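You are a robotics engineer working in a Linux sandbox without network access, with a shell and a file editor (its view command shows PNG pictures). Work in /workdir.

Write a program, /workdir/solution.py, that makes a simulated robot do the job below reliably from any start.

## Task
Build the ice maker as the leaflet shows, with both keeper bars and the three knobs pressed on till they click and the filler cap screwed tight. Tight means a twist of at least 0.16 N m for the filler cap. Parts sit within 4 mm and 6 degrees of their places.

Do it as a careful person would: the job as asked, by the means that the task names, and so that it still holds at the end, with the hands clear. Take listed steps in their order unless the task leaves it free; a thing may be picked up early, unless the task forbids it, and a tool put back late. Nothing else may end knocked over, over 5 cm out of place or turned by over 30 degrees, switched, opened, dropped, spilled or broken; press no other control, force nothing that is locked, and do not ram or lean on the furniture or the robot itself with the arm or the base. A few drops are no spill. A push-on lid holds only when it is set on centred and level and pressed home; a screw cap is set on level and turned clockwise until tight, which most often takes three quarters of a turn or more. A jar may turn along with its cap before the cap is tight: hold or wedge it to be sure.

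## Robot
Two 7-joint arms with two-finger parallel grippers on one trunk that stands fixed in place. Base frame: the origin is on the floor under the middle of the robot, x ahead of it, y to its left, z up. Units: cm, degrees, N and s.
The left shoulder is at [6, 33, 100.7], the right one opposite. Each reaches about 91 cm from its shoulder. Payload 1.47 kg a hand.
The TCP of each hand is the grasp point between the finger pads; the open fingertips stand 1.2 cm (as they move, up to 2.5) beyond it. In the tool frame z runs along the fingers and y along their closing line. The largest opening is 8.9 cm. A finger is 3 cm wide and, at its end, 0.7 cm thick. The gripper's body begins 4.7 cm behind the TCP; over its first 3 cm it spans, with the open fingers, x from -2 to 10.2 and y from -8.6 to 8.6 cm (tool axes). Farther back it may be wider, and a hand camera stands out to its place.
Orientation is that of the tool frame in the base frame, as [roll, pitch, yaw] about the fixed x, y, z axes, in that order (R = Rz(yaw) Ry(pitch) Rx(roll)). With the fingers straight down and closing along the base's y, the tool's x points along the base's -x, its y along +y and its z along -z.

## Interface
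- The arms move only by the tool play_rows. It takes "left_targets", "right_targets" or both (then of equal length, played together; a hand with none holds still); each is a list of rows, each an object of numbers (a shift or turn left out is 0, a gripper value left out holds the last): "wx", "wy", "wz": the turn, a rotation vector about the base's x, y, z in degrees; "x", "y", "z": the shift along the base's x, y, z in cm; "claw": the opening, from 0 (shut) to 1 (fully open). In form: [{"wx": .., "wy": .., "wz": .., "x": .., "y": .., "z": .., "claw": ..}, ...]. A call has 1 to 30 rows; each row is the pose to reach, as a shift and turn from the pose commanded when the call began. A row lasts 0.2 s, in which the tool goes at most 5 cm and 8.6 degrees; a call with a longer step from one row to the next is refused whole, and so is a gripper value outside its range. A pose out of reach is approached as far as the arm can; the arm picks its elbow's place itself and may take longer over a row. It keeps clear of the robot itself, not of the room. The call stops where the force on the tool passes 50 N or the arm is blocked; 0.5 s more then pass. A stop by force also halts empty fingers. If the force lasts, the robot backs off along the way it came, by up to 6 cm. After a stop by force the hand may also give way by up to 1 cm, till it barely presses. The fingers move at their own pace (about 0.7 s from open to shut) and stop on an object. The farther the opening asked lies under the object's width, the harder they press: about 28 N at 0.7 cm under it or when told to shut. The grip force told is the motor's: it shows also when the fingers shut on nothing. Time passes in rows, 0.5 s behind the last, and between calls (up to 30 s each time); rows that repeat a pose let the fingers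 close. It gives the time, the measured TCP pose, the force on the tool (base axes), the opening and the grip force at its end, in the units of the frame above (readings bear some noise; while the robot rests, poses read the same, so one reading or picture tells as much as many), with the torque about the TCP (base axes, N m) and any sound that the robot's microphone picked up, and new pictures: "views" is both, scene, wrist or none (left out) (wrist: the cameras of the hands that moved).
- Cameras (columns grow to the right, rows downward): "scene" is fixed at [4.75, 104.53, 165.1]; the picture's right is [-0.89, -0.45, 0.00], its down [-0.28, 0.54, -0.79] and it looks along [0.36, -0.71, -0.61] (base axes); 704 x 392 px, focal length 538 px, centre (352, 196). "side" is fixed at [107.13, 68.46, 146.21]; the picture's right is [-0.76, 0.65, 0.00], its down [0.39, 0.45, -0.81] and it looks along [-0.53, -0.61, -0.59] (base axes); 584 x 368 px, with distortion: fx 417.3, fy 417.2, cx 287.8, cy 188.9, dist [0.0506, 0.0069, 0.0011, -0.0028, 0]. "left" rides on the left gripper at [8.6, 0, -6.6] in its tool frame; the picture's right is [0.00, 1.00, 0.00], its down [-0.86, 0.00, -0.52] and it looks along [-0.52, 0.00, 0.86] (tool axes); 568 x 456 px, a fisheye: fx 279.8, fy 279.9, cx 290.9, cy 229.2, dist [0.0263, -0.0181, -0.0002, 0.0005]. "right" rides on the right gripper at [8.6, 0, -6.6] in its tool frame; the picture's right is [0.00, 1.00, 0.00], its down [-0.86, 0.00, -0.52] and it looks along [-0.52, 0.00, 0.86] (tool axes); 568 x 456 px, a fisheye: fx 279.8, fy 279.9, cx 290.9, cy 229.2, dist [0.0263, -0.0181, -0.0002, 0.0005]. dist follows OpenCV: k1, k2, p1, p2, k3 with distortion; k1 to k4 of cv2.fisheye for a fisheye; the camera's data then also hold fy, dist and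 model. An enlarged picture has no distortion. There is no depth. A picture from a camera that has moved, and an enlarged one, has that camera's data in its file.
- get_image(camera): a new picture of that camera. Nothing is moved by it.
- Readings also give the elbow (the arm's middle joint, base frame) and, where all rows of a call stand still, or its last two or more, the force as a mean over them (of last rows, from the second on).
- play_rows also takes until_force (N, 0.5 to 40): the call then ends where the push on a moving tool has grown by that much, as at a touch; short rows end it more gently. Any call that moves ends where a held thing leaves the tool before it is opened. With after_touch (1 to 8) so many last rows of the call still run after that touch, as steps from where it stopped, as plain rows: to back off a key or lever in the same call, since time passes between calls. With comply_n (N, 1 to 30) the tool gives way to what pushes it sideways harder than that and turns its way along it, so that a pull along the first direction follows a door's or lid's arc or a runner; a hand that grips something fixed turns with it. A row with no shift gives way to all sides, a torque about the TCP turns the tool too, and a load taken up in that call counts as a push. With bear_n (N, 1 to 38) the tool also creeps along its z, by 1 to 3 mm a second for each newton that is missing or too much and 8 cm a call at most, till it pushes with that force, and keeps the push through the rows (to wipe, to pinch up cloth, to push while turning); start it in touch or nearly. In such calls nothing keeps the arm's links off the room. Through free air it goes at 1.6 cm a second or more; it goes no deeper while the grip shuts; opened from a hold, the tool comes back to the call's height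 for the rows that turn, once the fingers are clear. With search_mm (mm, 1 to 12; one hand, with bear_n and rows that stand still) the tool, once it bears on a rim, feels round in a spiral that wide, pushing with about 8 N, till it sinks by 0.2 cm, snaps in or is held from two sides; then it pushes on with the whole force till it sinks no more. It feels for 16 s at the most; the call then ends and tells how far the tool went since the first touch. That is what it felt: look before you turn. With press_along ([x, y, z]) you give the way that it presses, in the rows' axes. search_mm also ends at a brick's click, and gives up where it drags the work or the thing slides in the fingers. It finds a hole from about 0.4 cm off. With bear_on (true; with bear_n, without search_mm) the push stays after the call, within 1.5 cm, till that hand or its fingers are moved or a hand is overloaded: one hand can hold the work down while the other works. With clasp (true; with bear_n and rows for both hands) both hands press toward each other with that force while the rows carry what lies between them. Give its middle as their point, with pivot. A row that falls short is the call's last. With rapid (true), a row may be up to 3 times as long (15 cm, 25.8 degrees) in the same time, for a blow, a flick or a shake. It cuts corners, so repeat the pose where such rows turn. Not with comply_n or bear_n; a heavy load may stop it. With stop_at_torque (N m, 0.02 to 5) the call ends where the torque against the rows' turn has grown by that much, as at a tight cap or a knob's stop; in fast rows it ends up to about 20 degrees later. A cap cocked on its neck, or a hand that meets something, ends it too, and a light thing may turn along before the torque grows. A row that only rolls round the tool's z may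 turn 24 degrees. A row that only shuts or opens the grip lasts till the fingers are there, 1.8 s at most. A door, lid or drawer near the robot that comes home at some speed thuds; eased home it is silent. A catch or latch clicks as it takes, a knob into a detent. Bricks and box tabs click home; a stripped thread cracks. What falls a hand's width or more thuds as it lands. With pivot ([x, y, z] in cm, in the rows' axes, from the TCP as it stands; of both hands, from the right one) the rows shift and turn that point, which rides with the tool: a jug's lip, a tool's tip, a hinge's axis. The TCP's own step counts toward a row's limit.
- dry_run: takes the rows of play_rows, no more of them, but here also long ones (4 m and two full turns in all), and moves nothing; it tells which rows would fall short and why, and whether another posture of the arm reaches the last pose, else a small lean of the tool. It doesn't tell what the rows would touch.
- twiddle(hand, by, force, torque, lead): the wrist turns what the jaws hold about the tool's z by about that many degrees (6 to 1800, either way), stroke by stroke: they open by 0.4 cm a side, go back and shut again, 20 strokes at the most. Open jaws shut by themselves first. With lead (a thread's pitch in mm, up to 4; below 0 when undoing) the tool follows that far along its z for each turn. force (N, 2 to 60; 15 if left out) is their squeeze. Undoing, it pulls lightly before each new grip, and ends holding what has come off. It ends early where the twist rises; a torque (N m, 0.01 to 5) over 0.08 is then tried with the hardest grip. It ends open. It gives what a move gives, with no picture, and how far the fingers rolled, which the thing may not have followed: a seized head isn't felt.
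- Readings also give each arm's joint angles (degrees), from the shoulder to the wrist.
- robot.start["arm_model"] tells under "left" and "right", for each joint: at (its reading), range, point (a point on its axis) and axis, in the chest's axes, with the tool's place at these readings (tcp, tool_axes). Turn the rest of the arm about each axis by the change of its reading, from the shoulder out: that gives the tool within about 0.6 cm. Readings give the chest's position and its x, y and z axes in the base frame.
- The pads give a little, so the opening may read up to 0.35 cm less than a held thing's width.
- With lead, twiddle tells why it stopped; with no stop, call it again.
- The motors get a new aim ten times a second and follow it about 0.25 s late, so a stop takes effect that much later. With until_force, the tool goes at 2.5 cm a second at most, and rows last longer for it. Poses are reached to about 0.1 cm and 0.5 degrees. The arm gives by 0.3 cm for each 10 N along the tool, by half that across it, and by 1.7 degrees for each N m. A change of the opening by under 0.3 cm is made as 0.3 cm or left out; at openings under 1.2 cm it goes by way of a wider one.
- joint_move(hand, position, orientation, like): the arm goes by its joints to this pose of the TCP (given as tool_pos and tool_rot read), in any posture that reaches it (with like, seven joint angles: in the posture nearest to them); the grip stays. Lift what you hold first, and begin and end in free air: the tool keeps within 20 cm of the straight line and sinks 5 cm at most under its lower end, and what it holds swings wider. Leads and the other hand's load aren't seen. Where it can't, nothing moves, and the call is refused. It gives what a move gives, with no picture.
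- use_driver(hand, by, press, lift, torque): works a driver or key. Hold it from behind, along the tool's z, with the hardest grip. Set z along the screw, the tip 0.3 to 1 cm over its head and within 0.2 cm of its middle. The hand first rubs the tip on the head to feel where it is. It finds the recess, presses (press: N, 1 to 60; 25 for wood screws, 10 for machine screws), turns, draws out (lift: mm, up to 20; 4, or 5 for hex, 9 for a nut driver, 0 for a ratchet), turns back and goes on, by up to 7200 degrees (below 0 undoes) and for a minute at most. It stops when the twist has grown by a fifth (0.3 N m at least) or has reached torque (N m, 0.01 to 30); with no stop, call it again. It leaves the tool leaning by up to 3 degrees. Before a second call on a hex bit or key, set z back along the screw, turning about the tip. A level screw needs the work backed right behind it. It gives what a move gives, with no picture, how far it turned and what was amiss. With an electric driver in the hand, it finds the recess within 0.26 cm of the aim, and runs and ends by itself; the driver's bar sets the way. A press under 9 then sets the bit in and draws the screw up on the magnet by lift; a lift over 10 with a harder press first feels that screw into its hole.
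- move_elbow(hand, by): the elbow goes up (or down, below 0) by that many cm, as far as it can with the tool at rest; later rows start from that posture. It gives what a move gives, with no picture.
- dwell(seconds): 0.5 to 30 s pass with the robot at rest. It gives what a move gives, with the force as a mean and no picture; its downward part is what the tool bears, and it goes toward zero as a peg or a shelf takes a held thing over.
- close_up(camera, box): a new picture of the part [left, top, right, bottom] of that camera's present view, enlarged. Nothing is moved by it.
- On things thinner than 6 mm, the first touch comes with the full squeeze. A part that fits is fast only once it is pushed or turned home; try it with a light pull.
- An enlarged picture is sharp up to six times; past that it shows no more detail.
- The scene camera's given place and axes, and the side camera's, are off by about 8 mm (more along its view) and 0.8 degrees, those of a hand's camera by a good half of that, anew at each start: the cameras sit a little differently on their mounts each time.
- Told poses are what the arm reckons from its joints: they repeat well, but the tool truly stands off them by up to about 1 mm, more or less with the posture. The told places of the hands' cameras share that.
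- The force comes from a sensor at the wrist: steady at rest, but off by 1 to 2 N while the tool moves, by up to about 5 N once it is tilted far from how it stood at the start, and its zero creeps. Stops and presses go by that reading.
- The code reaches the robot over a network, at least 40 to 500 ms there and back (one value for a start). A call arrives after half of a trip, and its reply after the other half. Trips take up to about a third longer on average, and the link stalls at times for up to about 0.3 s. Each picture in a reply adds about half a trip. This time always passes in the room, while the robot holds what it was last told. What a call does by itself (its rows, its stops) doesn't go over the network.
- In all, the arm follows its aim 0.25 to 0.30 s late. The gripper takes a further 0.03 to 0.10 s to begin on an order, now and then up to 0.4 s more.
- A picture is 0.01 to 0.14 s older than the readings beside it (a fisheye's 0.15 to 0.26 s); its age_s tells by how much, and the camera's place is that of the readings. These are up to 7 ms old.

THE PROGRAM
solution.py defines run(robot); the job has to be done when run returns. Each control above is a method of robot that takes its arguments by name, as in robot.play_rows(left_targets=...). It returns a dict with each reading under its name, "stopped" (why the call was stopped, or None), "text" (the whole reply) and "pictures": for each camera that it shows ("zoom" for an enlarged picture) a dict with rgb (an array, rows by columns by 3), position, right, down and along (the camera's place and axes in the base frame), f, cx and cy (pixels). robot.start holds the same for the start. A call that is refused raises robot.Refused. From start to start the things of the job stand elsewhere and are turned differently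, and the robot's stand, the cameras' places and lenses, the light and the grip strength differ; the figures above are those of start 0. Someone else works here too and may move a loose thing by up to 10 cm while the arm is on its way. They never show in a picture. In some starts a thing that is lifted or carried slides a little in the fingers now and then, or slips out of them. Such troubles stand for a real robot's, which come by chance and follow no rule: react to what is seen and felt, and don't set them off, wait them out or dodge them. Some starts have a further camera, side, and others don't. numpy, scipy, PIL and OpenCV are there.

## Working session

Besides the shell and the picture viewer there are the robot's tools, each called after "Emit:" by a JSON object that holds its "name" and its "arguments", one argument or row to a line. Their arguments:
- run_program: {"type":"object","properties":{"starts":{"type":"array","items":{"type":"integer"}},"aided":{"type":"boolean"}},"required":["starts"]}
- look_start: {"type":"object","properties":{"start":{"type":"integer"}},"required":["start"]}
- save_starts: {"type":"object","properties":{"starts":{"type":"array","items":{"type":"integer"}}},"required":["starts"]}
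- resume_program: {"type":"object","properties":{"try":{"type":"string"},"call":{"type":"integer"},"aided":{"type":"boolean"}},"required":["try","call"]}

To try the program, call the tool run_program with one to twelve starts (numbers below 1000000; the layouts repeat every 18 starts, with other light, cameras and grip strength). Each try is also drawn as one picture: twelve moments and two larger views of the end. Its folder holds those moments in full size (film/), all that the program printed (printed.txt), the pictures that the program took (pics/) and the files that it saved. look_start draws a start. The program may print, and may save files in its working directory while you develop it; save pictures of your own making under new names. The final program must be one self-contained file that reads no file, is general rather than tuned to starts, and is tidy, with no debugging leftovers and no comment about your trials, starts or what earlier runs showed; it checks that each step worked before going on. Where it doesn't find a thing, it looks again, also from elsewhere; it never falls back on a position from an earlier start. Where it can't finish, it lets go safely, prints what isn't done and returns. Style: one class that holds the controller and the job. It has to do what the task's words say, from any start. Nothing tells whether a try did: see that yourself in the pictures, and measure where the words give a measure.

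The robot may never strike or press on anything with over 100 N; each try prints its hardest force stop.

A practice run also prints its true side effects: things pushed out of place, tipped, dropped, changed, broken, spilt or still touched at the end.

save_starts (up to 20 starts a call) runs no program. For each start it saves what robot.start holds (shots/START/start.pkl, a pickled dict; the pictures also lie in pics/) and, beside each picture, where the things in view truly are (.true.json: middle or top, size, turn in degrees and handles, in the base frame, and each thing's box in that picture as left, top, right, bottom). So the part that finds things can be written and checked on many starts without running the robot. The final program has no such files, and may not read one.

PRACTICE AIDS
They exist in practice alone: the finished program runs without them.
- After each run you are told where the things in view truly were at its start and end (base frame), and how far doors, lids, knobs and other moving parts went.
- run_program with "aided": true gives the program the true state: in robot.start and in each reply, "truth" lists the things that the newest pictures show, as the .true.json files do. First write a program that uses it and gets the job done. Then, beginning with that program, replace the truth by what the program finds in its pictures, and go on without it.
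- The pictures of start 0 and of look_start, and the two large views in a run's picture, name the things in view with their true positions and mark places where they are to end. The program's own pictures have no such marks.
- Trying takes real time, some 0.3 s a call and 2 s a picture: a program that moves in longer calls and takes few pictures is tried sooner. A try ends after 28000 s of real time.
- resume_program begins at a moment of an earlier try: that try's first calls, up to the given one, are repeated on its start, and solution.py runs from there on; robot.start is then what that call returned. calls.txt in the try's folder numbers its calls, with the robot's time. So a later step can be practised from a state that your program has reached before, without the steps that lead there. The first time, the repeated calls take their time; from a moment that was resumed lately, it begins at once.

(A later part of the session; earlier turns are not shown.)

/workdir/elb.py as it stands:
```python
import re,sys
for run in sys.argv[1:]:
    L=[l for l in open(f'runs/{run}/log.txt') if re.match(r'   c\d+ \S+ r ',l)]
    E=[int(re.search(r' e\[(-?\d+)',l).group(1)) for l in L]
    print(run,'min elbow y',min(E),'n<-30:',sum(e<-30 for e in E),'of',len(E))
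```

Emit:
{"name": "run_program", "arguments": {
  "starts": [36,37,38,39,41,42,43,44],
  "aided": true
}}

```text
start 36: the program ran to its end; ended at 810 s after 483 calls; force stops 0; side effects: none; picture: runs/020_start36/film.png
truly, at the start (base frame, cm): ice maker frame middle [63.7, 5.3, 80.0], turned -37.0 degrees; ice drawer middle [58.4, 41.4, 77.0], turned -98.0 degrees; ice tray middle [73.1, -14.2, 76.5], turned -90.0 degrees; ice tray middle [73.1, -23.0, 76.5], turned -90.0 degrees; ice tray middle [73.1, -31.8, 76.5], turned -90.0 degrees; ice maker cover middle [73.5, 32.4, 76.8], turned -99.0 degrees; water strainer middle [47.2, -27.4, 75.9], turned -172.0 degrees; keeper bar middle [61.6, -23.0, 75.4], turned -90.0 degrees; keeper bar middle [57.4, -23.0, 75.4], turned -90.0 degrees; twist knob middle [51.2, -11.2, 76.2], turned -90.0 degrees; twist knob middle [51.2, -16.8, 76.2], turned -90.0 degrees; twist knob middle [51.2, -22.4, 76.2], turned -90.0 degrees; filler cap middle [47.7, -35.5, 76.1], turned 9.0 degrees; ice maker parts board middle [65.0, -23.0, 74.5], turned -90.0 degrees
truly, at the end (base frame, cm): ice maker frame middle [57.8, 5.6, 80.0], turned 1.0 degrees; ice drawer middle [57.7, 4.7, 76.7], turned 0.0 degrees; ice tray middle [64.3, 4.6, 82.3], turned 1.0 degrees; ice tray middle [57.8, 4.5, 82.3], turned 1.0 degrees; ice tray middle [51.2, 4.4, 82.3], turned 0.0 degrees; ice maker cover middle [57.9, 5.5, 86.2], turned -179.0 degrees; water strainer middle [57.9, 5.5, 88.2], turned -142.0 degrees; keeper bar middle [57.7, 11.9, 83.8], turned -179.0 degrees; keeper bar middle [57.8, -0.7, 83.8], turned -179.0 degrees; twist knob middle [64.4, -3.0, 82.4], turned 1.0 degrees; twist knob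 middle [57.9, -3.1, 82.4], turned 1.0 degrees; twist knob middle [51.2, -3.1, 82.4], turned 0.0 degrees; filler cap middle [57.9, 5.5, 88.8], turned -129.0 degrees; ice maker parts board middle [65.0, -23.0, 74.5], turned -90.0 degrees; ice maker top board middle [64.7, 33.7, 74.4], turned -99.0 degrees; lemon curd jar middle [51.5, 73.5, 76.1], turned -90.0 degrees
strainer: stopped in row 3 (right hand): the force on the tool changed by as much as was asked; the commanded pose now lies on the row's line, as far along as t
strainer: stopped in row 3 (right hand): the force on the tool changed by as much as was asked; the commanded pose now lies on the row's line, as far along as t
strainer: stopped in row 3 (right hand): the force on the tool changed by as much as was asked; the commanded pose now lies on the row's line, as far along as t
The ice maker is built.
real 1562 s, cpu 55 s, pictures 63, calls 483

start 37: the program ran to its end; ended at 174 s after 99 calls; force stops 0; side effects: none; picture: runs/020_start37/film.png
truly, at the start (base frame, cm): ice maker frame middle [51.2, 10.7, 80.0], turned -25.0 degrees; ice drawer middle [41.3, 43.6, 77.0], turned 98.0 degrees; ice tray middle [58.1, -9.2, 76.5], turned -90.0 degrees; ice tray middle [58.1, -18.0, 76.5], turned -90.0 degrees; ice tray middle [58.1, -26.8, 76.5], turned -90.0 degrees; ice maker cover middle [59.6, 35.6, 76.8], turned -95.0 degrees; water strainer middle [36.5, -23.0, 76.3], turned -90.0 degrees; keeper bar middle [46.6, -18.0, 75.4], turned -90.0 degrees; keeper bar middle [42.4, -18.0, 75.4], turned -90.0 degrees; twist knob middle [36.2, -6.2, 76.2], turned -90.0 degrees; twist knob middle [36.2, -11.8, 76.2], turned -90.0 degrees; twist knob middle [36.2, -17.4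, 76.2], turned -90.0 degrees; filler cap middle [35.0, -29.8, 76.3], turned -170.0 degrees; ice maker parts board middle [50.0, -18.0, 74.5], turned -90.0 degrees
truly, at the end (base frame, cm): ice maker frame middle [42.1, 10.0, 80.0], turned 0.0 degrees; ice drawer middle [42.1, 9.2, 76.7], turned 0.0 degrees; ice tray middle [58.1, -9.2, 76.5], turned -90.0 degrees; ice tray middle [58.1, -18.0, 76.5], turned -90.0 degrees; ice tray middle [58.1, -26.8, 76.5], turned -90.0 degrees; ice maker cover middle [59.6, 35.6, 76.8], turned -95.0 degrees; water strainer middle [36.5, -23.0, 76.3], turned -90.0 degrees; keeper bar middle [46.6, -18.0, 75.4], turned -90.0 degrees; keeper bar middle [42.4, -18.0, 75.4], turned -90.0 degrees; twist knob middle [36.2, -6.2, 76.2], turned -90.0 degrees; twist knob middle [36.2, -11.8, 76.2], turned -90.0 degrees; twist knob middle [36.2, -17.4, 76.2], turned -90.0 degrees; filler cap middle [35.0, -29.8, 76.3], turned -170.0 degrees; ice maker top board middle [50.7, 36.3, 74.4], turned -95.0 degrees; ice maker parts board middle [50.0, -18.0, 74.5], turned -90.0 degrees
calibrating: it found no way there; nothing moved
calibrating: it found no way there; nothing moved
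calibrating: it found no way there; nothing moved
calibrating: it found no way there; nothing moved
calibrating: it found no way there; nothing moved
calibrating: it found no way there; nothing moved
Stopped: calibrating failed 6 times
Not done: tray, keeper bar, knob, cover, strainer, filler cap, screwing the cap tight
real 297 s, cpu 15 s, pictures 13, calls 99

start 38: the program ran to its end; ended at 734 s after 414 calls; force stops 0; side effects: none; picture: runs/020_start38/film.png
truly, at the start (base frame, cm): ice maker frame middle [65.1, 5.6, 80.0], turned -12.0 degrees; ice drawer middle [53.5, 36.0, 77.0], turned -91.0 degrees; ice tray middle [73.1, -13.7, 76.5], turned -89.0 degrees; ice tray middle [73.2, -22.5, 76.5], turned -89.0 degrees; ice tray middle [73.4, -31.3, 76.5], turned -89.0 degrees; ice maker cover middle [73.6, 31.8, 76.8], turned 94.0 degrees; water strainer middle [51.7, -27.8, 76.3], turned -89.0 degrees; keeper bar middle [61.7, -22.7, 75.4], turned -89.0 degrees; keeper bar middle [57.5, -22.7, 75.4], turned -89.0 degrees; twist knob middle [51.2, -11.0, 76.2], turned -89.0 degrees; twist knob middle [51.2, -16.6, 76.2], turned -89.0 degrees; twist knob middle [51.3, -22.2, 76.2], turned -89.0 degrees; filler cap middle [48.5, -35.5, 76.1], turned 174.0 degrees; ice maker parts board middle [65.1, -22.6, 74.5], turned -89.0 degrees
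truly, at the end (base frame, cm): ice maker frame middle [58.1, 5.9, 80.0], turned -1.0 degrees; ice drawer middle [58.0, 5.0, 76.7], turned -1.0 degrees; ice tray middle [64.6, 4.7, 82.3], turned -1.0 degrees; ice tray middle [58.1, 4.8, 82.3], turned -1.0 degrees; ice tray middle [51.5, 4.9, 82.3], turned -1.0 degrees; ice maker cover middle [58.2, 5.8, 86.2], turned -1.0 degrees; water strainer middle [58.1, 5.9, 88.2], turned -60.0 degrees; keeper bar middle [58.2, 12.2, 83.8], turned 179.0 degrees; keeper bar middle [58.0, -0.4, 83.8], turned 179.0 degrees; twist knob middle [64.5, -2.9, 82.4], turned -1.0 degrees; twist knob middle [58.0, -2.8, 82.4], turned -1.0 degrees; twist knob middle [51.3, -2.7, 82.4], turned -1.0 degrees; filler cap middle [58.2, 5.8, 88.8], turned 33.0 degrees; ice maker top board middle [62.5, 35.8, 74.4], turned -91.0 degrees; ice maker parts board middle [65.1, -22.6, 74.5], turned -89.0 degrees; lemon curd jar middle [51.5, 73.5, 76.1], turned -90.0 degrees
The ice maker is built.
real 1450 s, cpu 47 s, pictures 51, calls 414

start 39: the program ran to its end; ended at 888 s after 461 calls; force stops 0; side effects: none; picture: runs/020_start39/film.png
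truly, at the start (base frame, cm): ice maker frame middle [54.8, 4.9, 80.0], turned -1.0 degrees; ice drawer middle [47.3, 34.0, 77.0], turned -93.0 degrees; ice tray middle [63.1, -14.2, 76.5], turned -90.0 degrees; ice tray middle [63.1, -23.0, 76.5], turned -90.0 degrees; ice tray middle [63.2, -31.8, 76.5], turned -90.0 degrees; ice maker cover middle [65.2, 33.0, 76.8], turned -93.0 degrees; water strainer middle [41.5, -28.0, 76.3], turned -90.0 degrees; keeper bar middle [51.6, -23.0, 75.4], turned -90.0 degrees; keeper bar middle [47.4, -23.0, 75.4], turned -90.0 degrees; twist knob middle [41.2, -11.2, 76.2], turned -90.0 degrees; twist knob middle [41.2, -16.8, 76.2], turned -90.0 degrees; twist knob middle [41.2, -22.4, 76.2], turned -90.0 degrees; filler cap middle [41.5, -34.4, 76.3], turned -90.0 degrees; ice maker parts board middle [55.0, -23.0, 74.5], turned -90.0 degrees
truly, at the end (base frame, cm): ice maker frame middle [48.2, 5.2, 80.0], turned 0.0 degrees; ice drawer middle [48.2, 4.4, 76.7], turned -1.0 degrees; ice tray middle [54.8, 4.1, 82.3], turned 0.0 degrees; ice tray middle [48.2, 4.2, 82.3], turned 0.0 degrees; ice tray middle [41.6, 4.2, 82.3], turned 0.0 degrees; ice maker cover middle [48.3, 5.1, 86.2], turned 180.0 degrees; water strainer middle [48.3, 5.2, 88.2], turned -61.0 degrees; keeper bar middle [48.2, 11.5, 83.8], turned 180.0 degrees; keeper bar middle [48.2, -1.1, 83.8], turned 180.0 degrees; twist knob middle [54.7, -3.4, 82.4], turned 0.0 degrees; twist knob middle [48.1, -3.4, 82.4], turned 0.0 degrees; twist knob middle [41.6, -3.4, 82.4], turned 0.0 degrees; filler cap middle [48.3, 5.1, 88.8], turned 127.0 degrees; ice maker parts board middle [55.0, -23.0, 74.5], turned -90.0 degrees; ice maker top board middle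 [56.3, 33.5, 74.4], turned -93.0 degrees; lemon curd jar middle [41.5, 73.5, 76.1], turned -90.0 degrees
drawer: it is not in the frame
The ice maker is built.
real 1651 s, cpu 57 s, pictures 61, calls 461

start 41: the program ran to its end; ended at 757 s after 408 calls; force stops 0; side effects: none; picture: runs/020_start41/film.png
truly, at the start (base frame, cm): ice maker frame middle [58.6, 8.7, 80.0], turned 85.0 degrees; ice drawer middle [46.5, 35.7, 77.0], turned -90.0 degrees; ice tray middle [63.1, -9.2, 76.5], turned -90.0 degrees; ice tray middle [63.1, -18.0, 76.5], turned -90.0 degrees; ice tray middle [63.2, -26.8, 76.5], turned -90.0 degrees; ice maker cover middle [67.5, 33.7, 76.8], turned -90.0 degrees; water strainer middle [41.5, -23.0, 76.3], turned -90.0 degrees; keeper bar middle [51.6, -18.0, 75.4], turned -90.0 degrees; keeper bar middle [48.1, -25.5, 75.4], turned -85.0 degrees; twist knob middle [41.2, -6.2, 76.2], turned -90.0 degrees; twist knob middle [41.2, -11.8, 76.2], turned -90.0 degrees; twist knob middle [41.2, -17.4, 76.2], turned -90.0 degrees; filler cap middle [41.5, -29.4, 76.3], turned -90.0 degrees; ice maker parts board middle [55.0, -18.0, 74.5], turned -90.0 degrees
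truly, at the end (base frame, cm): ice maker frame middle [48.6, 10.8, 80.0], turned -2.0 degrees; ice drawer middle [48.7, 9.9, 76.7], turned -2.0 degrees; ice tray middle [55.1, 9.4, 82.3], turned -2.0 degrees; ice tray middle [48.6, 9.7, 82.3], turned -2.0 degrees; ice tray middle [42.0, 9.9, 82.3], turned -2.0 degrees; ice maker cover middle [48.7, 10.7, 86.2], turned 178.0 degrees; water strainer middle [48.8, 10.6, 88.2], turned -62.0 degrees; keeper bar middle [48.8, 17.0, 83.8], turned 178.0 degrees; keeper bar middle [48.3, 4.5, 83.8], turned 178.0 degrees; twist knob middle [54.8, 1.9, 82.4], turned -2.0 degrees; twist knob middle [48.3, 2.1, 82.4], turned -2.0 degrees; twist knob middle [41.7, 2.4, 82.4], turned -2.0 degrees; filler cap middle [48.7, 10.7, 88.8], turned 125.0 degrees; ice maker parts board middle [55.0, -18.0, 74.5], turned -90.0 degrees; ice maker top board middle [58.6, 33.7, 74.4], turned -90.0 degrees
The ice maker is built.
real 1469 s, cpu 46 s, pictures 51, calls 408

start 42: the program ran to its end; ended at 774 s after 442 calls; force stops 1, the hardest at 50 N; side effects: none; picture: runs/020_start42/film.png
truly, at the start (base frame, cm): ice maker frame middle [62.6, 9.7, 80.0], turned -18.0 degrees; ice drawer middle [53.2, 41.0, 77.0], turned -91.0 degrees; ice tray middle [67.7, -9.0, 76.5], turned -87.0 degrees; ice tray middle [68.2, -17.8, 76.5], turned -87.0 degrees; ice tray middle [68.7, -26.5, 76.5], turned -87.0 degrees; ice maker cover middle [71.1, 40.7, 76.8], turned -91.0 degrees; water strainer middle [46.9, -24.0, 76.3], turned -87.0 degrees; keeper bar middle [56.7, -18.4, 75.4], turned -87.0 degrees; keeper bar middle [52.5, -18.7, 75.4], turned -87.0 degrees; twist knob middle [45.7, -7.2,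 76.2], turned -87.0 degrees; twist knob middle [46.0, -12.8, 76.2], turned -87.0 degrees; twist knob middle [46.3, -18.4, 76.2], turned -87.0 degrees; filler cap middle [47.3, -30.4, 76.3], turned -87.0 degrees; ice maker parts board middle [60.1, -18.2, 74.5], turned -87.0 degrees
truly, at the end (base frame, cm): ice maker frame middle [52.0, 11.4, 80.0], turned -5.0 degrees; ice drawer middle [52.0, 10.5, 76.7], turned -5.0 degrees; ice tray middle [58.4, 9.8, 82.3], turned -5.0 degrees; ice tray middle [51.9, 10.3, 82.3], turned -5.0 degrees; ice tray middle [45.3, 10.8, 82.3], turned -5.0 degrees; ice maker cover middle [52.1, 11.3, 86.2], turned 175.0 degrees; water strainer middle [52.1, 11.4, 88.2], turned -62.0 degrees; keeper bar middle [52.5, 17.7, 83.8], turned 176.0 degrees; keeper bar middle [51.5, 5.1, 83.8], turned 175.0 degrees; twist knob middle [57.8, 2.2, 82.4], turned -5.0 degrees; twist knob middle [44.7, 3.3, 82.4], turned -5.0 degrees; twist knob middle [51.3, 2.7, 82.4], turned -5.0 degrees; filler cap middle [52.1, 11.3, 88.8], turned 125.0 degrees; ice maker top board middle [62.2, 40.9, 74.4], turned -91.0 degrees; ice maker parts board middle [60.1, -18.2, 74.5], turned -87.0 degrees
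tray: the grip missed
The ice maker is built.
real 1526 s, cpu 54 s, pictures 58, calls 442

start 43: the program ran to its end; ended at 877 s after 384 calls; force stops 0; side effects: none; picture: runs/020_start43/film.png
truly, at the start (base frame, cm): ice maker frame middle [71.9, 2.6, 80.0], turned -37.0 degrees; ice drawer middle [55.1, 29.8, 77.0], turned -87.0 degrees; ice tray middle [71.8, -18.9, 76.5], turned -86.0 degrees; ice tray middle [72.4, -27.6, 76.5], turned -86.0 degrees; ice tray middle [73.0, -36.4, 76.5], turned -86.0 degrees; ice maker cover middle [73.0, 30.7, 76.8], turned -87.0 degrees; water strainer middle [51.1, -34.0, 76.3], turned -86.0 degrees; keeper bar middle [60.9, -28.4, 75.4], turned -86.0 degrees; keeper bar middle [56.7, -28.6, 75.4], turned -86.0 degrees; twist knob middle [49.8, -17.3, 76.2], turned -86.0 degrees; twist knob middle [50.1, -22.8, 76.2], turned -86.0 degrees; twist knob middle [50.5, -28.4, 76.2], turned -86.0 degrees; filler cap middle [47.4, -40.4, 76.1], turned 14.0 degrees; ice maker parts board middle [64.3, -28.2, 74.5], turned -86.0 degrees
truly, at the end (base frame, cm): ice maker frame middle [57.8, -0.7, 80.0], turned 0.0 degrees; ice drawer middle [57.8, -1.4, 76.7], turned 0.0 degrees; ice tray middle [64.4, -1.9, 82.3], turned 0.0 degrees; ice tray middle [57.9, -1.8, 82.3], turned 0.0 degrees; ice tray middle [51.3, -1.8, 82.3], turned 0.0 degrees; ice maker cover middle [73.0, 30.7, 76.8], turned -87.0 degrees; water strainer middle [51.1, -34.0, 76.3], turned -86.0 degrees; keeper bar middle [57.8, 5.6, 83.8], turned -179.0 degrees; keeper bar middle [57.9, -7.0, 83.8], turned -180.0 degrees; twist knob middle [64.5, -9.4, 82.4], turned 0.0 degrees; twist knob middle [57.9, -9.4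, 82.4], turned 0.0 degrees; twist knob middle [51.2, -13.6, 75.1], turned -2.0 degrees; filler cap middle [47.4, -40.4, 76.1], turned 14.0 degrees; ice maker parts board middle [64.3, -28.2, 74.5], turned -86.0 degrees; ice maker top board middle [64.1, 30.3, 74.4], turned -87.0 degrees; lemon curd jar middle [51.5, 68.5, 76.1], turned -90.0 degrees
knob: stopped in row 20 (right hand): the held thing left the tool; the commanded pose is now the measured one
knob: something is in the way
knob: stopped in row 2 (right hand): the force on the tool changed by as much as was asked; the commanded pose now lies on the row's line, as far along as the t
knob: the grip missed
knob: the grip missed
knob: the grip missed
Stopped: knob failed 6 times
Not done: knob, cover, strainer, filler cap, screwing the cap tight
real 1532 s, cpu 121 s, pictures 59, calls 384

start 44: the program ran to its end; ended at 923 s after 435 calls; force stops 0; side effects: none; picture: runs/020_start44/film.png
truly, at the start (base frame, cm): ice maker frame middle [60.6, 9.5, 80.0], turned 94.0 degrees; ice drawer middle [52.9, 41.1, 77.0], turned 175.0 degrees; ice tray middle [68.1, -9.2, 76.5], turned -90.0 degrees; ice tray middle [68.1, -18.0, 76.5], turned -90.0 degrees; ice tray middle [68.1, -26.8, 76.5], turned -90.0 degrees; ice maker cover middle [71.6, 38.4, 76.8], turned -95.0 degrees; water strainer middle [46.5, -23.0, 76.3], turned -90.0 degrees; keeper bar middle [56.6, -18.0, 75.4], turned -90.0 degrees; keeper bar middle [52.4, -18.0, 75.4], turned -90.0 degrees; twist knob middle [46.2, -6.2, 76.2], turned -90.0 degrees; twist knob middle [46.2, -11.8, 76.2], turned -90.0 degrees; twist knob middle [46.2, -17.4, 76.2], turned -90.0 degrees; filler cap middle [46.5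, -29.4, 76.3], turned -90.0 degrees; ice maker parts board middle [60.0, -18.0, 74.5], turned -90.0 degrees
truly, at the end (base frame, cm): ice maker frame middle [53.2, 11.5, 80.0], turned 1.0 degrees; ice drawer middle [53.0, 10.6, 76.7], turned 1.0 degrees; ice tray middle [59.8, 10.5, 82.3], turned 1.0 degrees; ice tray middle [53.2, 10.4, 82.3], turned 1.0 degrees; ice tray middle [46.6, 10.3, 82.3], turned 1.0 degrees; ice maker cover middle [53.3, 11.4, 86.2], turned -179.0 degrees; water strainer middle [53.4, 11.4, 88.2], turned -59.0 degrees; keeper bar middle [53.0, 17.8, 83.8], turned -179.0 degrees; keeper bar middle [53.3, 5.2, 83.8], turned -179.0 degrees; twist knob middle [46.7, 2.7, 82.4], turned 1.0 degrees; twist knob middle [59.9, 3.0, 82.4], turned 1.0 degrees; twist knob middle [53.3, 2.8, 82.4], turned 1.0 degrees; filler cap middle [53.3, 11.4, 88.8], turned 130.0 degrees; ice maker top board middle [62.7, 39.2, 74.4], turned -95.0 degrees; ice maker parts board middle [60.0, -18.0, 74.5], turned -90.0 degrees
knob: the grip missed
The ice maker is built.
real 1696 s, cpu 50 s, pictures 54, calls 435
```

```bash
cd /workdir && grep -n -B12 -m1 REFUSED runs/020_start37/log.txt | cut -c1-230; grep -A8 -m1 REFUSED runs/020_start37/log.txt | cut -c1-230; python elb.py 020_start36 020_start38 020_start39 020_start41 020_start42 020_start43 020_start44
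```

```text
133-   c78 play_ l [41.94, 16.32, 88.73] [-179.8, 0.3, 0.1] F[0.1, -0.3, -4.2] T[0.31, 0.0, 0.0] w1.41 q[1, -8, 23, 139, 4, 48, 21] e[30, 130] t155  
134-   c79 play_ l [41.94, 16.23, 84.89] [-179.8, 0.0, 0.1] F[-0.1, -0.2, -4.2] T[0.3, 0.01, 0.01] w1.41 q[1, -3, 23, 141, 1, 41, 23] e[30, 130] t156  
135-   c80 play_ l [42.01, 16.43, 84.82] [-180.0, 0.2, 0.6] F[0.0, 0.0, -4.4] T[0.26, 0.0, 0.0] w1.41 q[1, -3, 23, 141, 2, 41, 23] e[30, 130] t157  
136-   c81 play_ l [41.95, 16.28, 84.93] [-179.6, 0.2, 0.1] F[-0.1, -0.1, -4.5] T[0.29, -0.02, 0.01] w1.41 q[1, -3, 23, 141, 1, 41, 24] e[30, 130] t158  
137-   c82 play_ l [42.03, 16.28, 82.62] [179.8, 0.2, 0.0] F[0.0, 0.0, -3.1] T[0.33, -0.11, 0.05] w1.41 q[1, 0, 23, 142, 0, 37, 24] e[30, 130] t161 {'until_force': 5} ["stopped in row 12 (left hand): the force on the tool changed 
138-  LOWER rest -0.01 rel [0.09, -0.1, -0.01]
139-   c83 play_ l [42.07, 16.21, 82.64] [179.8, 0.2, 0.0] F[-0.2, -0.3, 0.1] T[0.04, -0.03, 0.01] w4.44 q[1, 0, 23, 142, 0, 37, 24] e[30, 129] t162  
140-   c84 play_ l [42.1, 16.28, 87.63] [179.7, 0.1, 0.0] F[-0.2, -0.4, 0.0] T[0.07, -0.03, 0.01] w4.47 q[1, -6, 22, 139, 4, 46, 21] e[30, 130] t164  
141-   c85 play_ l [42.05, 16.26, 98.06] [179.7, 0.1, 0.0] F[0.4, 0.0, 0.0] T[0.01, 0.07, 0.01] w4.47 q[2, -15, 20, 129, 6, 64, 19] e[31, 130] t165  
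142-   c86 joint l [41.95, 42.03, 104.02] [179.7, 0.1, 0.1] F[-0.2, -0.2, 0.1] T[0.04, -0.03, 0.01] w4.47 q[20, -24, -28, 125, -11, 76, -3] e[38, 129] t167  
143-   c87 play_ l [42.0, 41.93, 104.04] [-179.5, -0.1, -0.3] F[-0.3, -0.3, 0.3] T[0.06, -0.04, 0.01] w4.47 q[20, -24, -27, 125, -12, 76, -3] e[38, 129] t168  
144-> calibrate  
145:  REFUSED joint_move it found no way there; nothing moved
  REFUSED joint_move it found no way there; nothing moved
calibrating: it found no way there; nothing moved
> recover 
   c89 play_ r [41.99, -29.99, 103.98] [-179.7, 0.1, -0.1] F[0.3, 0.5, -0.3] T[-0.07, 0.03, 0.0] w8.88 q[-72, -49, 52, 124, 37, 91, -31] e[-12, 122] t169  
> find_frame 
  REFUSED joint_move it found no way there; nothing moved
calibrating: it found no way there; nothing moved
> recover 
   c91 play_ r [41.99, -29.99, 103.98] [-179.7, 0.1, -0.1] F[0.2, 0.6, -0.4] T[-0.08, 0.02, 0.0] w8.88 q[-72, -49, 52, 124, 37, 91, -31] e[-12, 122] t170  
020_start36 min elbow y -24 n<-30: 0 of 250
020_start38 min elbow y -23 n<-30: 0 of 212
020_start39 min elbow y -19 n<-30: 0 of 211
020_start41 min elbow y -21 n<-30: 0 of 207
020_start42 min elbow y -34 n<-30: 1 of 229
020_start43 min elbow y -25 n<-30: 0 of 241
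020_start44 min elbow y -17 n<-30: 0 of 225
```

```bash
cd /workdir && n=$(grep -n "knob: stopped in row 20" runs/020_start43/log.txt | cut -d: -f1); tail -n +$((n-4)) runs/020_start43/log.txt | sed 's/q\[[^]]*\] e\[[^]]*\]//; s/play_ //; s/, /,/g' | cut -c1-200 | head -75
```

```text
   c281 r [50.04,-28.4,82.64] [-179.8,-0.1,3.2] F[0.1,0.0,-0.2] T[0.01,0.01,-0.01] w4.16  t605  
   c282 r [49.99,-28.46,77.67] [-179.8,-0.1,3.6] F[0.0,-0.1,-0.3] T[0.03,-0.01,0.0] w4.16  t608 {'until_force': 5} 
   c283 r [49.96,-28.46,77.68] [-179.9,0.2,3.6] F[0.0,-0.1,-0.2] T[0.02,0.0,-0.01] w2.68  t610  
   c284 r [51.02,-12.05,89.46] [180.0,0.2,90.2] F[0.0,-0.2,0.1] T[0.03,0.01,-0.01] w0.00  t614  ['heard: thud','stopped in row 20 (right hand): the held thing left the tool; the commanded pose is now 
knob: stopped in row 20 (right hand): the held thing left the tool; the commanded pose is now the measured one
> recover 
   c285 r [51.0,-12.06,89.46] [180.0,0.2,90.2] F[0.0,-0.2,0.0] T[0.04,-0.01,-0.01] w1.48  t616  
> find_frame 
   c286 l [57.45,13.35,97.9] [179.9,19.9,90.4] F[-0.6,0.4,0.2] T[-0.05,-0.09,0.0] w3.96  t618  
   c287 joint l [41.97,41.95,103.97] [-180.0,0.1,-0.2] F[-0.4,0.3,0.1] T[-0.04,-0.08,-0.02] w3.96  t621  
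   c288 l [42.09,42.1,103.99] [-180.0,0.2,-0.1] F[-0.3,0.0,-0.1] T[0.0,-0.05,-0.03] w3.96  t622  
   c289 r [51.01,-12.0,97.92] [179.9,0.1,90.2] F[0.1,0.3,0.4] T[-0.01,0.01,-0.01] w1.48  t624  
   c290 joint r [51.74,0.63,97.96] [179.8,-19.8,-0.1] F[0.1,-0.6,0.2] T[0.09,0.01,0.02] w1.48  t627  
   c291 r [51.81,0.56,96.71] [-180.0,-20.2,0.1] F[0.0,-0.5,0.4] T[0.09,0.01,0.02] w8.88  t629  
    truth#42 [('frame',[57.6,0.6,80.0],0.0,0),('drawer',[57.6,-0.2,76.7],0.0,0)]
> bring knob [-6.6,-8.7,8.3,0]
   c293 r [51.79,0.56,97.95] [-180.0,-20.2,0.1] F[0.3,-0.5,0.1] T[0.09,0.03,0.02] w8.88  t632  
   c294 joint r [45.16,-11.65,97.95] [180.0,-19.9,0.1] F[0.3,-0.5,0.2] T[0.09,0.05,0.02] w8.88  t634  
   c295 r [45.21,-11.61,96.74] [-179.9,-20.2,-0.4] F[0.2,-0.6,0.3] T[0.1,0.04,0.02] w8.88  t635  
    truth#43 [('knob',[51.2,-13.6,75.1],-2.0,180)]
  spot#43 knob [([56.5,-8.3,86.3],87,1.06)]
> examine knob [56.5,-8.3,86.3,87] [51.0,-11.7,82.2,0]
   c297 r [45.23,-11.65,97.96] [-179.9,-20.2,-0.4] F[0.0,-0.7,0.3] T[0.12,0.01,0.03] w8.88  t651  
   c298 joint r [53.6,-8.16,97.96] [-179.9,-11.9,-3.0] F[0.4,-0.4,0.2] T[0.09,0.04,0.01] w8.88  t653  
   c299 r [53.54,-8.18,94.81] [-179.7,-12.0,-3.1] F[0.2,-0.4,0.1] T[0.07,0.03,0.01] w4.16  t654  
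    truth#44 [('bar',[57.6,-5.7,83.8],180.0,0),('knob',[57.7,-8.0,82.4],0.0,90)]
    fit#44 knob at [57.89,-7.97,85.95] [0.5,2.1,179.9] moved [1.39,0.36,-0.34] [-10.3,10.9,92.6] a0.87 n84 t0.92 k1.0 s1.10
   c301 r [53.6,-8.21,97.95] [-179.6,-12.3,-3.2] F[0.4,-0.5,0.3] T[0.08,0.07,0.0] w4.16  t658  
   c302 joint r [57.97,-10.52,97.89] [-179.8,1.4,89.9] F[0.0,0.0,-0.3] T[0.01,-0.01,-0.01] w4.16  t662  
   c303 r [57.79,-10.52,94.52] [-179.7,1.4,89.9] F[0.3,-0.3,-0.1] T[0.05,0.04,0.0] w4.16  t664  
    truth#45 [('bar',[57.6,-5.7,83.8],180.0,0),('knob',[57.7,-8.0,82.4],0.0,90)]
    fit#45 knob at [57.67,-7.72,82.83] [-0.5,3.3,-179.5] moved [-0.22,0.25,-3.12] [3.4,0.0,0.5] a0.92 n63 t1.00 kNone s1.02
   c305 r [57.72,-10.36,91.35] [-179.5,-2.0,90.5] F[0.0,-0.1,-0.1] T[0.02,-0.01,0.0] w4.16  t667  
    truth#46 [('bar',[57.6,-5.7,83.8],180.0,0),('knob',[64.2,-8.0,82.4],0.0,90),('knob',[57.7,-8.0,82.4],0.0,90)]
    fit#46 knob at [57.71,-8.05,82.35] [0.1,-0.0,-0.1] moved [0.04,-0.34,-0.48] [0.5,-3.4,179.4] a0.98 n42 t1.00 kNone s1.08
   c307 r [57.73,-8.51,88.95] [179.9,-0.1,90.0] F[0.0,0.0,0.2] T[0.02,0.0,-0.01] w4.16  t670  
   c308 r [57.77,-8.48,83.91] [179.9,-0.1,90.0] F[0.2,-0.4,0.1] T[0.07,0.02,0.0] w4.16  t674 {'until_force': 5} 
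   c309 r [57.78,-8.47,83.93] [179.9,-0.2,90.0] F[0.1,-0.2,-0.1] T[0.04,0.02,0.0] w2.72  t675  
   c310 r [50.98,-12.1,89.44] [179.9,0.1,90.0] F[0.6,-0.3,-4.1] T[-0.18,0.0,-0.03] w2.68  t678  
> aim [-6.6,-8.7,8.3,0]
   c311 r [50.94,-12.07,88.83] [180.0,-0.6,89.9] F[0.5,0.2,-3.7] T[-0.09,0.01,-0.06] w2.68  t679 {'until_force': 6} ["stopped in row 1 (right hand): the force on the tool changed by as much as was ask
knob: something is in the way
> recover 
> put_back
   c312 r [57.79,-8.47,89.51] [179.9,0.3,90.0] F[0.0,-0.1,-5.3] T[-0.37,-0.01,-0.01] w2.68  t682  
   c313 r [57.85,-8.57,89.08] [179.8,-0.8,90.0] F[0.4,-1.7,-1.1] T[-0.01,0.06,0.0] w2.68  t683  
   c314 r [57.81,-8.38,88.63] [179.9,-1.2,90.2] F[-0.2,0.1,-3.0] T[-0.12,0.04,0.0] w2.68  t685 {'until_force': 4} ["stopped in row 3 (right hand): the force on the tool changed by as much as was asked
   c315 r [57.82,-8.42,88.66] [180.0,-0.1,90.1] F[0.1,0.0,0.1] T[0.02,0.0,-0.02] w4.24  t686  
   c316 r [57.82,-8.44,93.65] [180.0,-0.1,90.1] F[0.2,-0.2,0.0] T[0.05,0.03,-0.02] w4.24  t688  
> find_frame 
   c317 r [57.79,-8.45,97.95] [-179.9,-0.1,90.1] F[0.2,-0.1,-0.1] T[0.03,0.03,-0.01] w4.24  t689  
   c318 joint r [51.82,0.57,97.92] [-180.0,-19.9,0.0] F[0.2,-0.5,0.3] T[0.09,0.03,0.02] w4.24  t694  
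   c319 r [51.69,0.6,96.83] [-179.9,-19.9,0.1] F[0.1,-0.6,0.5] T[0.09,0.04,0.02] w8.88  t696  
    truth#47 [('frame',[57.8,-0.7,80.0],0.0,0),('drawer',[57.8,-1.4,76.7],0.0,0)]
> bring knob [-6.6,-8.7,8.3,0]
> examine knob [57.7,-8.1,82.4,0] [51.2,-13.0,82.2,0]
   c321 r [51.68,0.58,97.88] [-180.0,-19.9,0.1] F[0.1,-0.6,0.1] T[0.09,0.01,0.02] w8.88  t699  
   c322 joint r [57.71,-11.43,97.97] [179.8,0.1,90.0] F[0.3,-0.2,-0.1] T[0.03,0.02,-0.01] w8.88  t704  
   c323 r [57.69,-11.52,90.83] [-179.5,-0.3,89.9] F[0.1,-0.1,0.1] T[0.03,0.0,-0.01] w4.24  t705  
    truth#48 [('tray',[57.9,-1.8,82.3],0.0,90),('bar',[57.9,-7.0,83.8],-180.0,0),('knob',[64.5,-9.4,82.4],0.0,90),('knob',[57.9,-9.4,82.4],0.0,90)]
    fit#48 knob at [57.89,-8.81,82.73] [0.0,0.0,0.7] moved [0.18,-0.75,0.38] [-0.0,0.0,0.7] a0.94 n47 t1.00 kNone s1.06
   c325 r [57.92,-9.16,89.27] [179.8,0.1,90.4] F[0.0,-0.1,0.0] T[0.02,0.0,-0.01] w4.24  t708  
   c326 r [57.91,-9.19,86.78] [179.9,0.0,90.9] F[-0.1,-0.4,0.8] T[0.01,0.07,0.01] w4.24  t710 {'until_force': 5} ["stopped in row 2 (right hand): the force on the tool changed by as much as was asked;
knob: stopped in row 2 (right hand): the force on the tool changed by as much as was asked; the commanded pose now lies on the row's line,as far along as the tool got
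> recover 
   c327 r [57.91,-9.18,86.78] [179.8,0.1,90.9] F[0.0,0.0,0.0] T[0.0,0.01,-0.01] w5.72  t712  
   c328 r [57.9,-9.19,89.29] [179.9,-0.4,90.4] F[-0.1,0.1,0.2] T[0.0,-0.02,-0.02] w5.72  t714  
> find_frame 
   c329 r [57.93,-9.22,97.86] [179.8,-0.3,90.5] F[-0.1,-0.3,-0.2] T[0.05,-0.03,-0.01] w5.72  t715  
   c330 joint r [52.0,-0.76,97.83] [179.8,-20.1,-0.1] F[0.0,-0.5,0.4] T[0.09,0.01,0.02] w5.72  t720  
   c331 r [51.87,-0.62,96.85] [-179.8,-20.0,0.0] F[0.1,-0.5,0.2] T[0.08,0.03,0.02] w8.88  t721  
    truth#49 [('frame',[57.8,-0.7,80.0],0.0,0),('drawer',[57.8,-1.4,76.7],0.0,0)]
> bring knob [-6.6,-8.7,8.3,0]
   c333 r [51.93,-7.93,96.78] [-179.7,-20.0,-0.1] F[0.1,-0.5,0.3] T[0.08,0.02,0.01] w8.88  t725  
    truth#50 []
```

```bash
cd /workdir && grep -n "swivel=" old/p3_01[678].py | cut -c1-150; n=$(grep -n "tray: the grip missed" runs/020_start42/log.txt | cut -d: -f1); tail -n +$((n-12)) runs/020_start42/log.txt | sed 's/q\[[^]]*\] e\[[^]]*\]//; s/play_ //; s/, /,/g' | cut -c1-200 | head -14;  grep -n -B3 -A2 -E "passed|50 N|over" runs/020_start42/log.txt | grep -v recover | cut -c1-260 | head -20; grep -n "e\[-3[0-9]" runs/020_start42/log.txt | cut -c1-200
```

```text
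old/p3_016.py:61:    "left": Record(shoulder=vec(6, 33, 0), swivel=15, posture=(-50, 15, 50, 110, -10, 70, 0),
old/p3_016.py:63:    "right": Record(shoulder=vec(6, -33, 0), swivel=28, posture=(-100, -28, 110, 110, 28, 65, 0),
old/p3_017.py:63:    "left": Record(shoulder=vec(6, 33, 0), swivel=15, posture=(-50, 15, 50, 110, -10, 70, 0),
old/p3_017.py:65:    "right": Record(shoulder=vec(6, -33, 0), swivel=28, posture=(-100, -28, 110, 110, 28, 65, 0),
old/p3_018.py:63:    "left": Record(shoulder=vec(6, 33, 0), swivel=15, posture=(-50, 15, 50, 110, -10, 70, 0),
old/p3_018.py:65:    "right": Record(shoulder=vec(6, -33, 0), swivel=28, posture=(-100, -28, 110, 110, 28, 65, 0),
    fit#27 tray at [52.19,9.98,80.54] [-0.0,0.2,0.1] moved [-0.0,0.02,0.01] [-0.0,0.2,0.1] a0.91 n404 t1.00 k1.0 s1.28
    fit#27 tray at [52.19,9.98,80.54] [-0.0,0.2,0.1] moved [-0.0,0.02,0.01] [-0.0,0.2,0.1] a0.91 n404 t1.00 k1.0 s1.28
> bring tray [-6.6,0.0,6.6,0]
> examine tray [69.9,-26.5,74.8,-87] [45.6,10.0,86.5,0]
   c152 r [52.14,6.95,98.02] [180.0,0.0,90.2] F[0.1,-0.5,-0.4] T[0.08,0.0,0.0] w2.47  t280  
   c153 joint r [66.85,-26.69,97.98] [179.9,0.0,3.0] F[0.3,-0.3,-0.3] T[0.05,0.01,0.0] w2.47  t282  
   c154 r [66.92,-26.64,86.56] [-180.0,0.1,3.5] F[0.2,-0.5,-0.2] T[0.08,0.02,0.01] w2.47  t283  
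    truth#28 [('tray',[68.7,-26.5,76.5],-87.0,90)]
    fit#28 tray at [69.91,-26.5,74.76] [0.0,-0.0,-86.7] moved [0.02,-0.02,-0.01] [0.0,-0.0,0.0] a0.95 n404 t1.00 k0.95 s1.32
   c156 r [69.93,-26.5,84.52] [-179.8,-0.1,3.5] F[-0.1,-0.4,-0.4] T[0.07,-0.02,0.0] w2.47  t285  
   c157 r [69.85,-26.48,79.63] [-179.8,-0.2,3.5] F[0.1,-0.6,-0.1] T[0.09,0.01,0.0] w2.47  t287 {'until_force': 5} 
   c158 r [69.85,-26.48,79.64] [-179.8,-0.2,3.5] F[0.3,-0.5,0.0] T[0.07,0.04,0.0] w0.00  t288  
tray: the grip missed
> recover 
15-  spot#1 drawer [([63.5, -8.8, 74.6], 93, 0.89)]
16-  spot#2 drawer [([64.0, -18.4, 74.8], 93, 0.97)]
17-  spot#3 drawer [([54.0, 41.4, 75.3], -91, 1.21)]
18:  spot#3 cover [([71.2, 41.0, 75.4], 89, 1.35)]
19-  edge 39.0 wood -0.18222451 frame [62.64, 9.9, 74.0] -18.04399243348483
20-> lift_frame_to [59.0, 9.0, 74.0, -90]
--
274-   c157 play_ r [69.85, -26.48, 79.63] [-179.8, -0.2, 3.5] F[0.1, -0.6, -0.1] T[0.09, 0.01, 0.0] w2.47 q[45, 67, -66, 77, 62, 74, -26] e[-16, 110] t287 {'until_force': 5} 
275-   c158 play_ r [69.85, -26.48, 79.64] [-179.8, -0.2, 3.5] F[0.3, -0.5, 0.0] T[0.07, 0.04, 0.0] w0.00 q[45, 67, -66, 77, 62, 74, -26] e[-16, 110] t288  
276-tray: the grip missed
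278-   c159 play_ r [69.85, -26.48, 79.64] [-179.8, -0.2, 3.5] F[0.1, -0.1, -0.4] T[0.03, 0.01, 0.0] w1.49 q[45, 67, -66, 77, 62, 74, -26] e[-16, 110] t289  
279-   c160 play_ r [69.91, -26.54, 84.55] [179.8, 0.2, 3.5] F[0.2, -0.3, -0.7] T[0.05, 0.02, 0.0] w1.49 q[45, 63, -68, 75, 57, 78, -24] e[-17, 112] t291  
--
290-  spot#30 tray [([69.0, -19.3, 74.8], -88, 1.32)]
291-> examine tray [69.0, -19.3, 74.8, -88] [45.6, 10.0, 86.5, 0]
292-   c169 play_ r [53.19, -20.12, 98.0] [-180.0, -19.9, 0.1] F[0.8, -0.4, -0.6] T[0.07, 0.08, 0.02] w8.88 q[-71, -52, 72, 126, 57, 61, -23] e[-10, 119] t307  
293:   c170 joint r [59.87, -26.93, 109.89] [-131.7, -0.1, -13.3] F[-0.4, -0.7, -1.2] T[0.23, -0.08, 0.01] w8.88 q[2, 6, -16, 99, 51, 79, -12] e[-34, 129] t310  ['the right wrist leant on something, up to 17 N', 'stopped (right hand): the force on the tool pas
294-   c171 play_ r [65.92, -19.62, 86.81] [-180.0, -0.3, 2.2] F[0.0, -0.6, -0.5] T[0.09, -0.01, 0.0] w2.47 q[23, 33, -13, 88, 8, 59, 5] e[-26, 122] t313  ['the right wrist leant on something, up to 7 N']
295-    truth#31 [('tray', [67.8, -19.4, 76.5], -88.0, 90)]
--
293:   c170 joint r [59.87, -26.93, 109.89] [-131.7, -0.1, -13.3] F[-0.4, -0.7, -1.2] T[0.23, -0.08, 0.01] w8.88 q[2, 6, -16, 99, 51, 79, -12] e[-34, 129] t310  ['the right wrist leant on something, u
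```

```bash
cd /workdir && cat > ctx.sh <<'E'
#!/bin/bash
# ctx.sh run pattern before after [occurrence]
f=$(ls -d runs/$1*)/log.txt
n=$(grep -n -E "$2" $f | sed -n "${5:-1}p" | cut -d: -f1)
tail -n +$((n-$3)) $f | sed 's/q\[[^]]*\] e\[[^]]*\]//; s/play_ //; s/, /,/g; s/the force on the tool changed.*/UF/; s/ T\[[^]]*\]//' | cut -c1-${W:-170} | head -$(($3+$4+1))
E
chmod +x ctx.sh; ./ctx.sh 020_start36 "^strainer:" 12 0; echo; ./ctx.sh 020_start44 "^knob:" 9 0; echo; ./ctx.sh 020_start39 "^drawer:" 30 0
```

```text
    fit#47 cover at [57.33,5.79,84.2] [0.0,0.1,0.9] moved [0.01,0.05,0.05] [0.0,0.1,-0.2] a0.98 n330 t1.00 k1.0 s1.35
   c345 l [57.28,8.91,97.97] [-179.9,0.1,-88.9] F[0.0,-0.1,0.4] w6.52  t589  
   c346 joint l [41.96,41.98,103.97] [-179.9,0.2,0.0] F[-0.2,-0.1,0.3] w6.52  t591  
   c347 l [41.99,42.01,103.97] [179.7,-0.1,0.0] F[-0.1,-0.2,0.5] w6.52  t592  
> bring strainer [0.0,0.0,12.7,0]
> examine strainer [47.6,-27.5,74.1,0] [57.3,5.7,93.6,1]
   c348 joint r [43.03,-27.79,98.01] [176.8,-20.8,5.6] F[1.0,-0.6,0.0] w8.88  t594  
   c349 r [43.07,-27.67,85.09] [177.0,-21.1,5.6] F[1.0,-0.7,0.0] w2.96  t595  
    truth#48 [('strainer',[47.2,-27.4,75.9],-172.0,22)]
    fit#48 strainer at [47.76,-27.38,74.48] [5.2,-20.8,-29.5] moved [0.19,0.16,0.39] [0.8,-0.1,0.3] a0.91 n174 t1.00 k0.73 s1.23
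   c351 r [44.38,-27.34,83.14] [177.9,-21.1,5.2] F[1.2,-0.7,-0.1] w2.96  t597  
   c352 r [46.23,-27.36,78.53] [177.4,-21.3,5.9] F[0.5,-0.3,0.7] w2.96  t600 {'until_force': 5} ["stopped in row 3 (right hand): UF
strainer: stopped in row 3 (right hand): UF

> examine knob [46.2,-6.2,76.2,-90] [59.2,-1.3,82.3,0]
   c215 r [52.56,4.7,97.97] [179.5,-0.5,0.3] F[-0.8,-1.3,0.2] w0.00  t463  
   c216 joint r [42.75,-6.25,98.01] [-179.9,-0.2,-0.4] F[-0.9,-1.2,0.1] w0.00  t465  
   c217 r [42.86,-6.13,84.71] [179.9,0.2,-0.8] F[-0.8,-1.5,-0.1] w4.20  t467  
    truth#33 [('knob',[46.2,-6.2,76.2],-90.0,90),('knob',[46.2,-11.8,76.2],-90.0,90)]
    fit#33 knob at [46.18,-6.23,76.21] [-0.0,0.0,-90.2] moved [-0.03,-0.01,0.01] [0.0,0.0,0.3] a0.98 n95 t0.98 k1.0 s1.28
   c219 r [45.81,-6.27,82.73] [180.0,0.1,-0.1] F[-0.7,-1.3,-0.2] w4.20  t470  
   c220 r [45.8,-6.22,77.84] [180.0,0.1,-0.1] F[-0.8,-1.1,-0.1] w4.20  t473 {'until_force': 5} 
   c221 r [45.79,-6.21,77.84] [180.0,0.1,-0.1] F[-0.8,-1.3,0.1] w0.00  t475  
knob: the grip missed

    fit#16 asm at [55.97,8.28,73.97] [-0.0,0.1,-92.1] moved [0.33,-0.0,-0.06] [0.1,0.1,-0.5] a0.89 n969 t1.00 kNone s1.17
    fit#16 drawer at [55.54,8.05,74.77] [-0.7,0.7,-92.2] moved [-0.44,-0.23,0.24] [0.0,0.8,-0.1] a0.76 n384 t1.00 k0.3 s1.02
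    fit#16 drawer at [55.54,8.05,74.76] [-0.6,0.7,-92.1] moved [1.56,-0.3,0.3] [0.1,1.2,-0.1] a0.76 n396 t1.00 k0.32 s0.99
    fit#16 drawer at [52.48,8.32,74.4] [0.6,-0.4,-92.2] moved [0.51,-0.1,0.0] [0.1,0.2,-0.1] a0.37 n635 t0.00 k0.12 s0.37
    fit#16 drawer at [48.71,8.47,74.32] [1.0,-1.0,-92.2] moved [-1.27,-0.03,-0.01] [0.0,-0.1,-0.1] a0.21 n577 t0.00 k0.22 s0.21
    fit#16 drawer at [46.64,8.62,73.82] [2.4,-2.5,-92.5] moved [-1.34,0.05,-0.44] [-0.1,-1.5,-0.5] a0.22 n493 t0.00 k0.26 s0.13
    fit#16 drawer at [45.47,8.7,74.18] [0.8,-0.9,-91.5] moved [-0.51,0.06,-0.02] [0.0,0.9,0.6] a0.22 n470 t0.00 k0.13 s0.22
    fit#16 drawer at [44.12,8.9,74.16] [1.6,-0.9,-93.9] moved [0.14,0.19,0.03] [0.5,0.8,-1.9] a0.15 n499 t1.00 kNone s0.42
    fit#16 drawer at [41.65,8.96,74.13] [4.5,-4.6,-92.1] moved [-0.33,0.18,0.07] [-0.1,-2.9,-0.2] a0.32 n431 t1.00 kNone s0.56
   c93 l [44.87,8.61,82.22] [-179.8,-35.0,-2.0] F[-0.1,0.0,0.0] w8.89  t189  
   c94 l [44.87,8.66,77.4] [179.8,-35.2,-1.8] F[-0.2,0.1,-0.3] w8.89  t192 {'until_force': 5} 
   c95 l [47.84,8.59,77.3] [-179.7,-34.9,-2.5] F[-0.4,0.0,-0.3] w8.89  t195 {'until_force': 6} 
   c96 l [44.27,8.68,83.42] [179.7,-34.8,-1.8] F[-0.1,0.2,0.0] w8.89  t197  
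   c97 l [44.29,8.66,97.99] [179.7,-34.8,-1.8] F[-0.1,0.0,-0.2] w8.89  t199  
   c98 joint l [38.29,8.93,98.05] [179.6,-34.9,-1.8] F[-0.2,0.0,0.0] w8.89  t200  
   c99 l [38.26,8.91,90.28] [-179.6,-35.1,-2.2] F[0.0,0.0,-0.1] w8.86  t201  
    truth#17 [('frame',[56.4,8.2,80.0],-92.0,0),('drawer',[55.7,8.1,76.7],-92.0,0)]
    fit#17 asm at [56.33,8.15,73.94] [-0.0,0.1,-92.7] moved [0.36,-0.13,-0.09] [0.0,0.1,-0.7] a0.92 n969 t1.00 kNone s1.18
    fit#17 drawer at [55.88,7.91,74.75] [-0.6,0.8,-92.8] moved [-0.45,-0.23,0.22] [0.1,0.9,-0.1] a0.77 n416 t1.00 k0.22 s1.03
    fit#17 drawer at [55.88,7.91,74.75] [-0.6,0.8,-92.8] moved [1.55,-0.33,0.29] [0.1,1.3,-0.1] a0.78 n424 t1.00 k0.22 s0.99
    fit#17 drawer at [52.47,8.23,74.4] [0.2,0.1,-92.7] moved [0.13,-0.11,0.01] [0.2,0.8,0.0] a0.35 n640 t0.00 k0.15 s0.36
    fit#17 drawer at [50.45,8.35,74.33] [1.1,-1.0,-93.1] moved [0.11,-0.08,-0.0] [0.1,-0.1,-0.4] a0.21 n655 t0.00 k0.1 s0.21
    fit#17 drawer at [46.83,8.61,74.03] [1.5,-1.7,-92.7] moved [-1.51,0.09,-0.23] [-0.1,-0.5,0.1] a0.24 n485 t0.00 k0.09 s0.20
    fit#17 drawer at [46.7,8.74,74.18] [2.4,-2.1,-92.4] moved [0.36,0.12,-0.01] [0.2,-0.8,0.3] a0.21 n490 t0.00 k0.26 s0.22
    fit#17 drawer at [44.78,8.76,74.28] [2.4,-2.1,-92.1] moved [0.43,0.04,0.15] [0.2,-0.4,0.6] a0.18 n473 t0.00 kNone s0.15
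    fit#17 drawer at [41.93,8.93,74.11] [3.2,-3.3,-93.0] moved [-0.42,0.11,0.05] [-0.0,-1.3,-0.4] a0.26 n431 t1.00 kNone s0.54
   c101 l [45.2,8.65,82.31] [-179.8,-34.7,-2.9] F[-0.2,0.1,-0.2] w8.89  t204  
   c102 l [45.27,8.7,77.36] [179.9,-35.4,-2.8] F[-0.2,0.0,-0.2] w8.89  t207 {'until_force': 5} 
   c103 l [48.2,8.56,77.36] [179.5,-34.9,-2.6] F[-1.4,0.0,-0.6] w8.89  t210 {'until_force': 6} 
   c104 l [44.63,8.64,83.31] [-179.7,-35.0,-2.6] F[-0.2,-0.1,-0.2] w8.89  t212  
drawer: it is not in the frame
```

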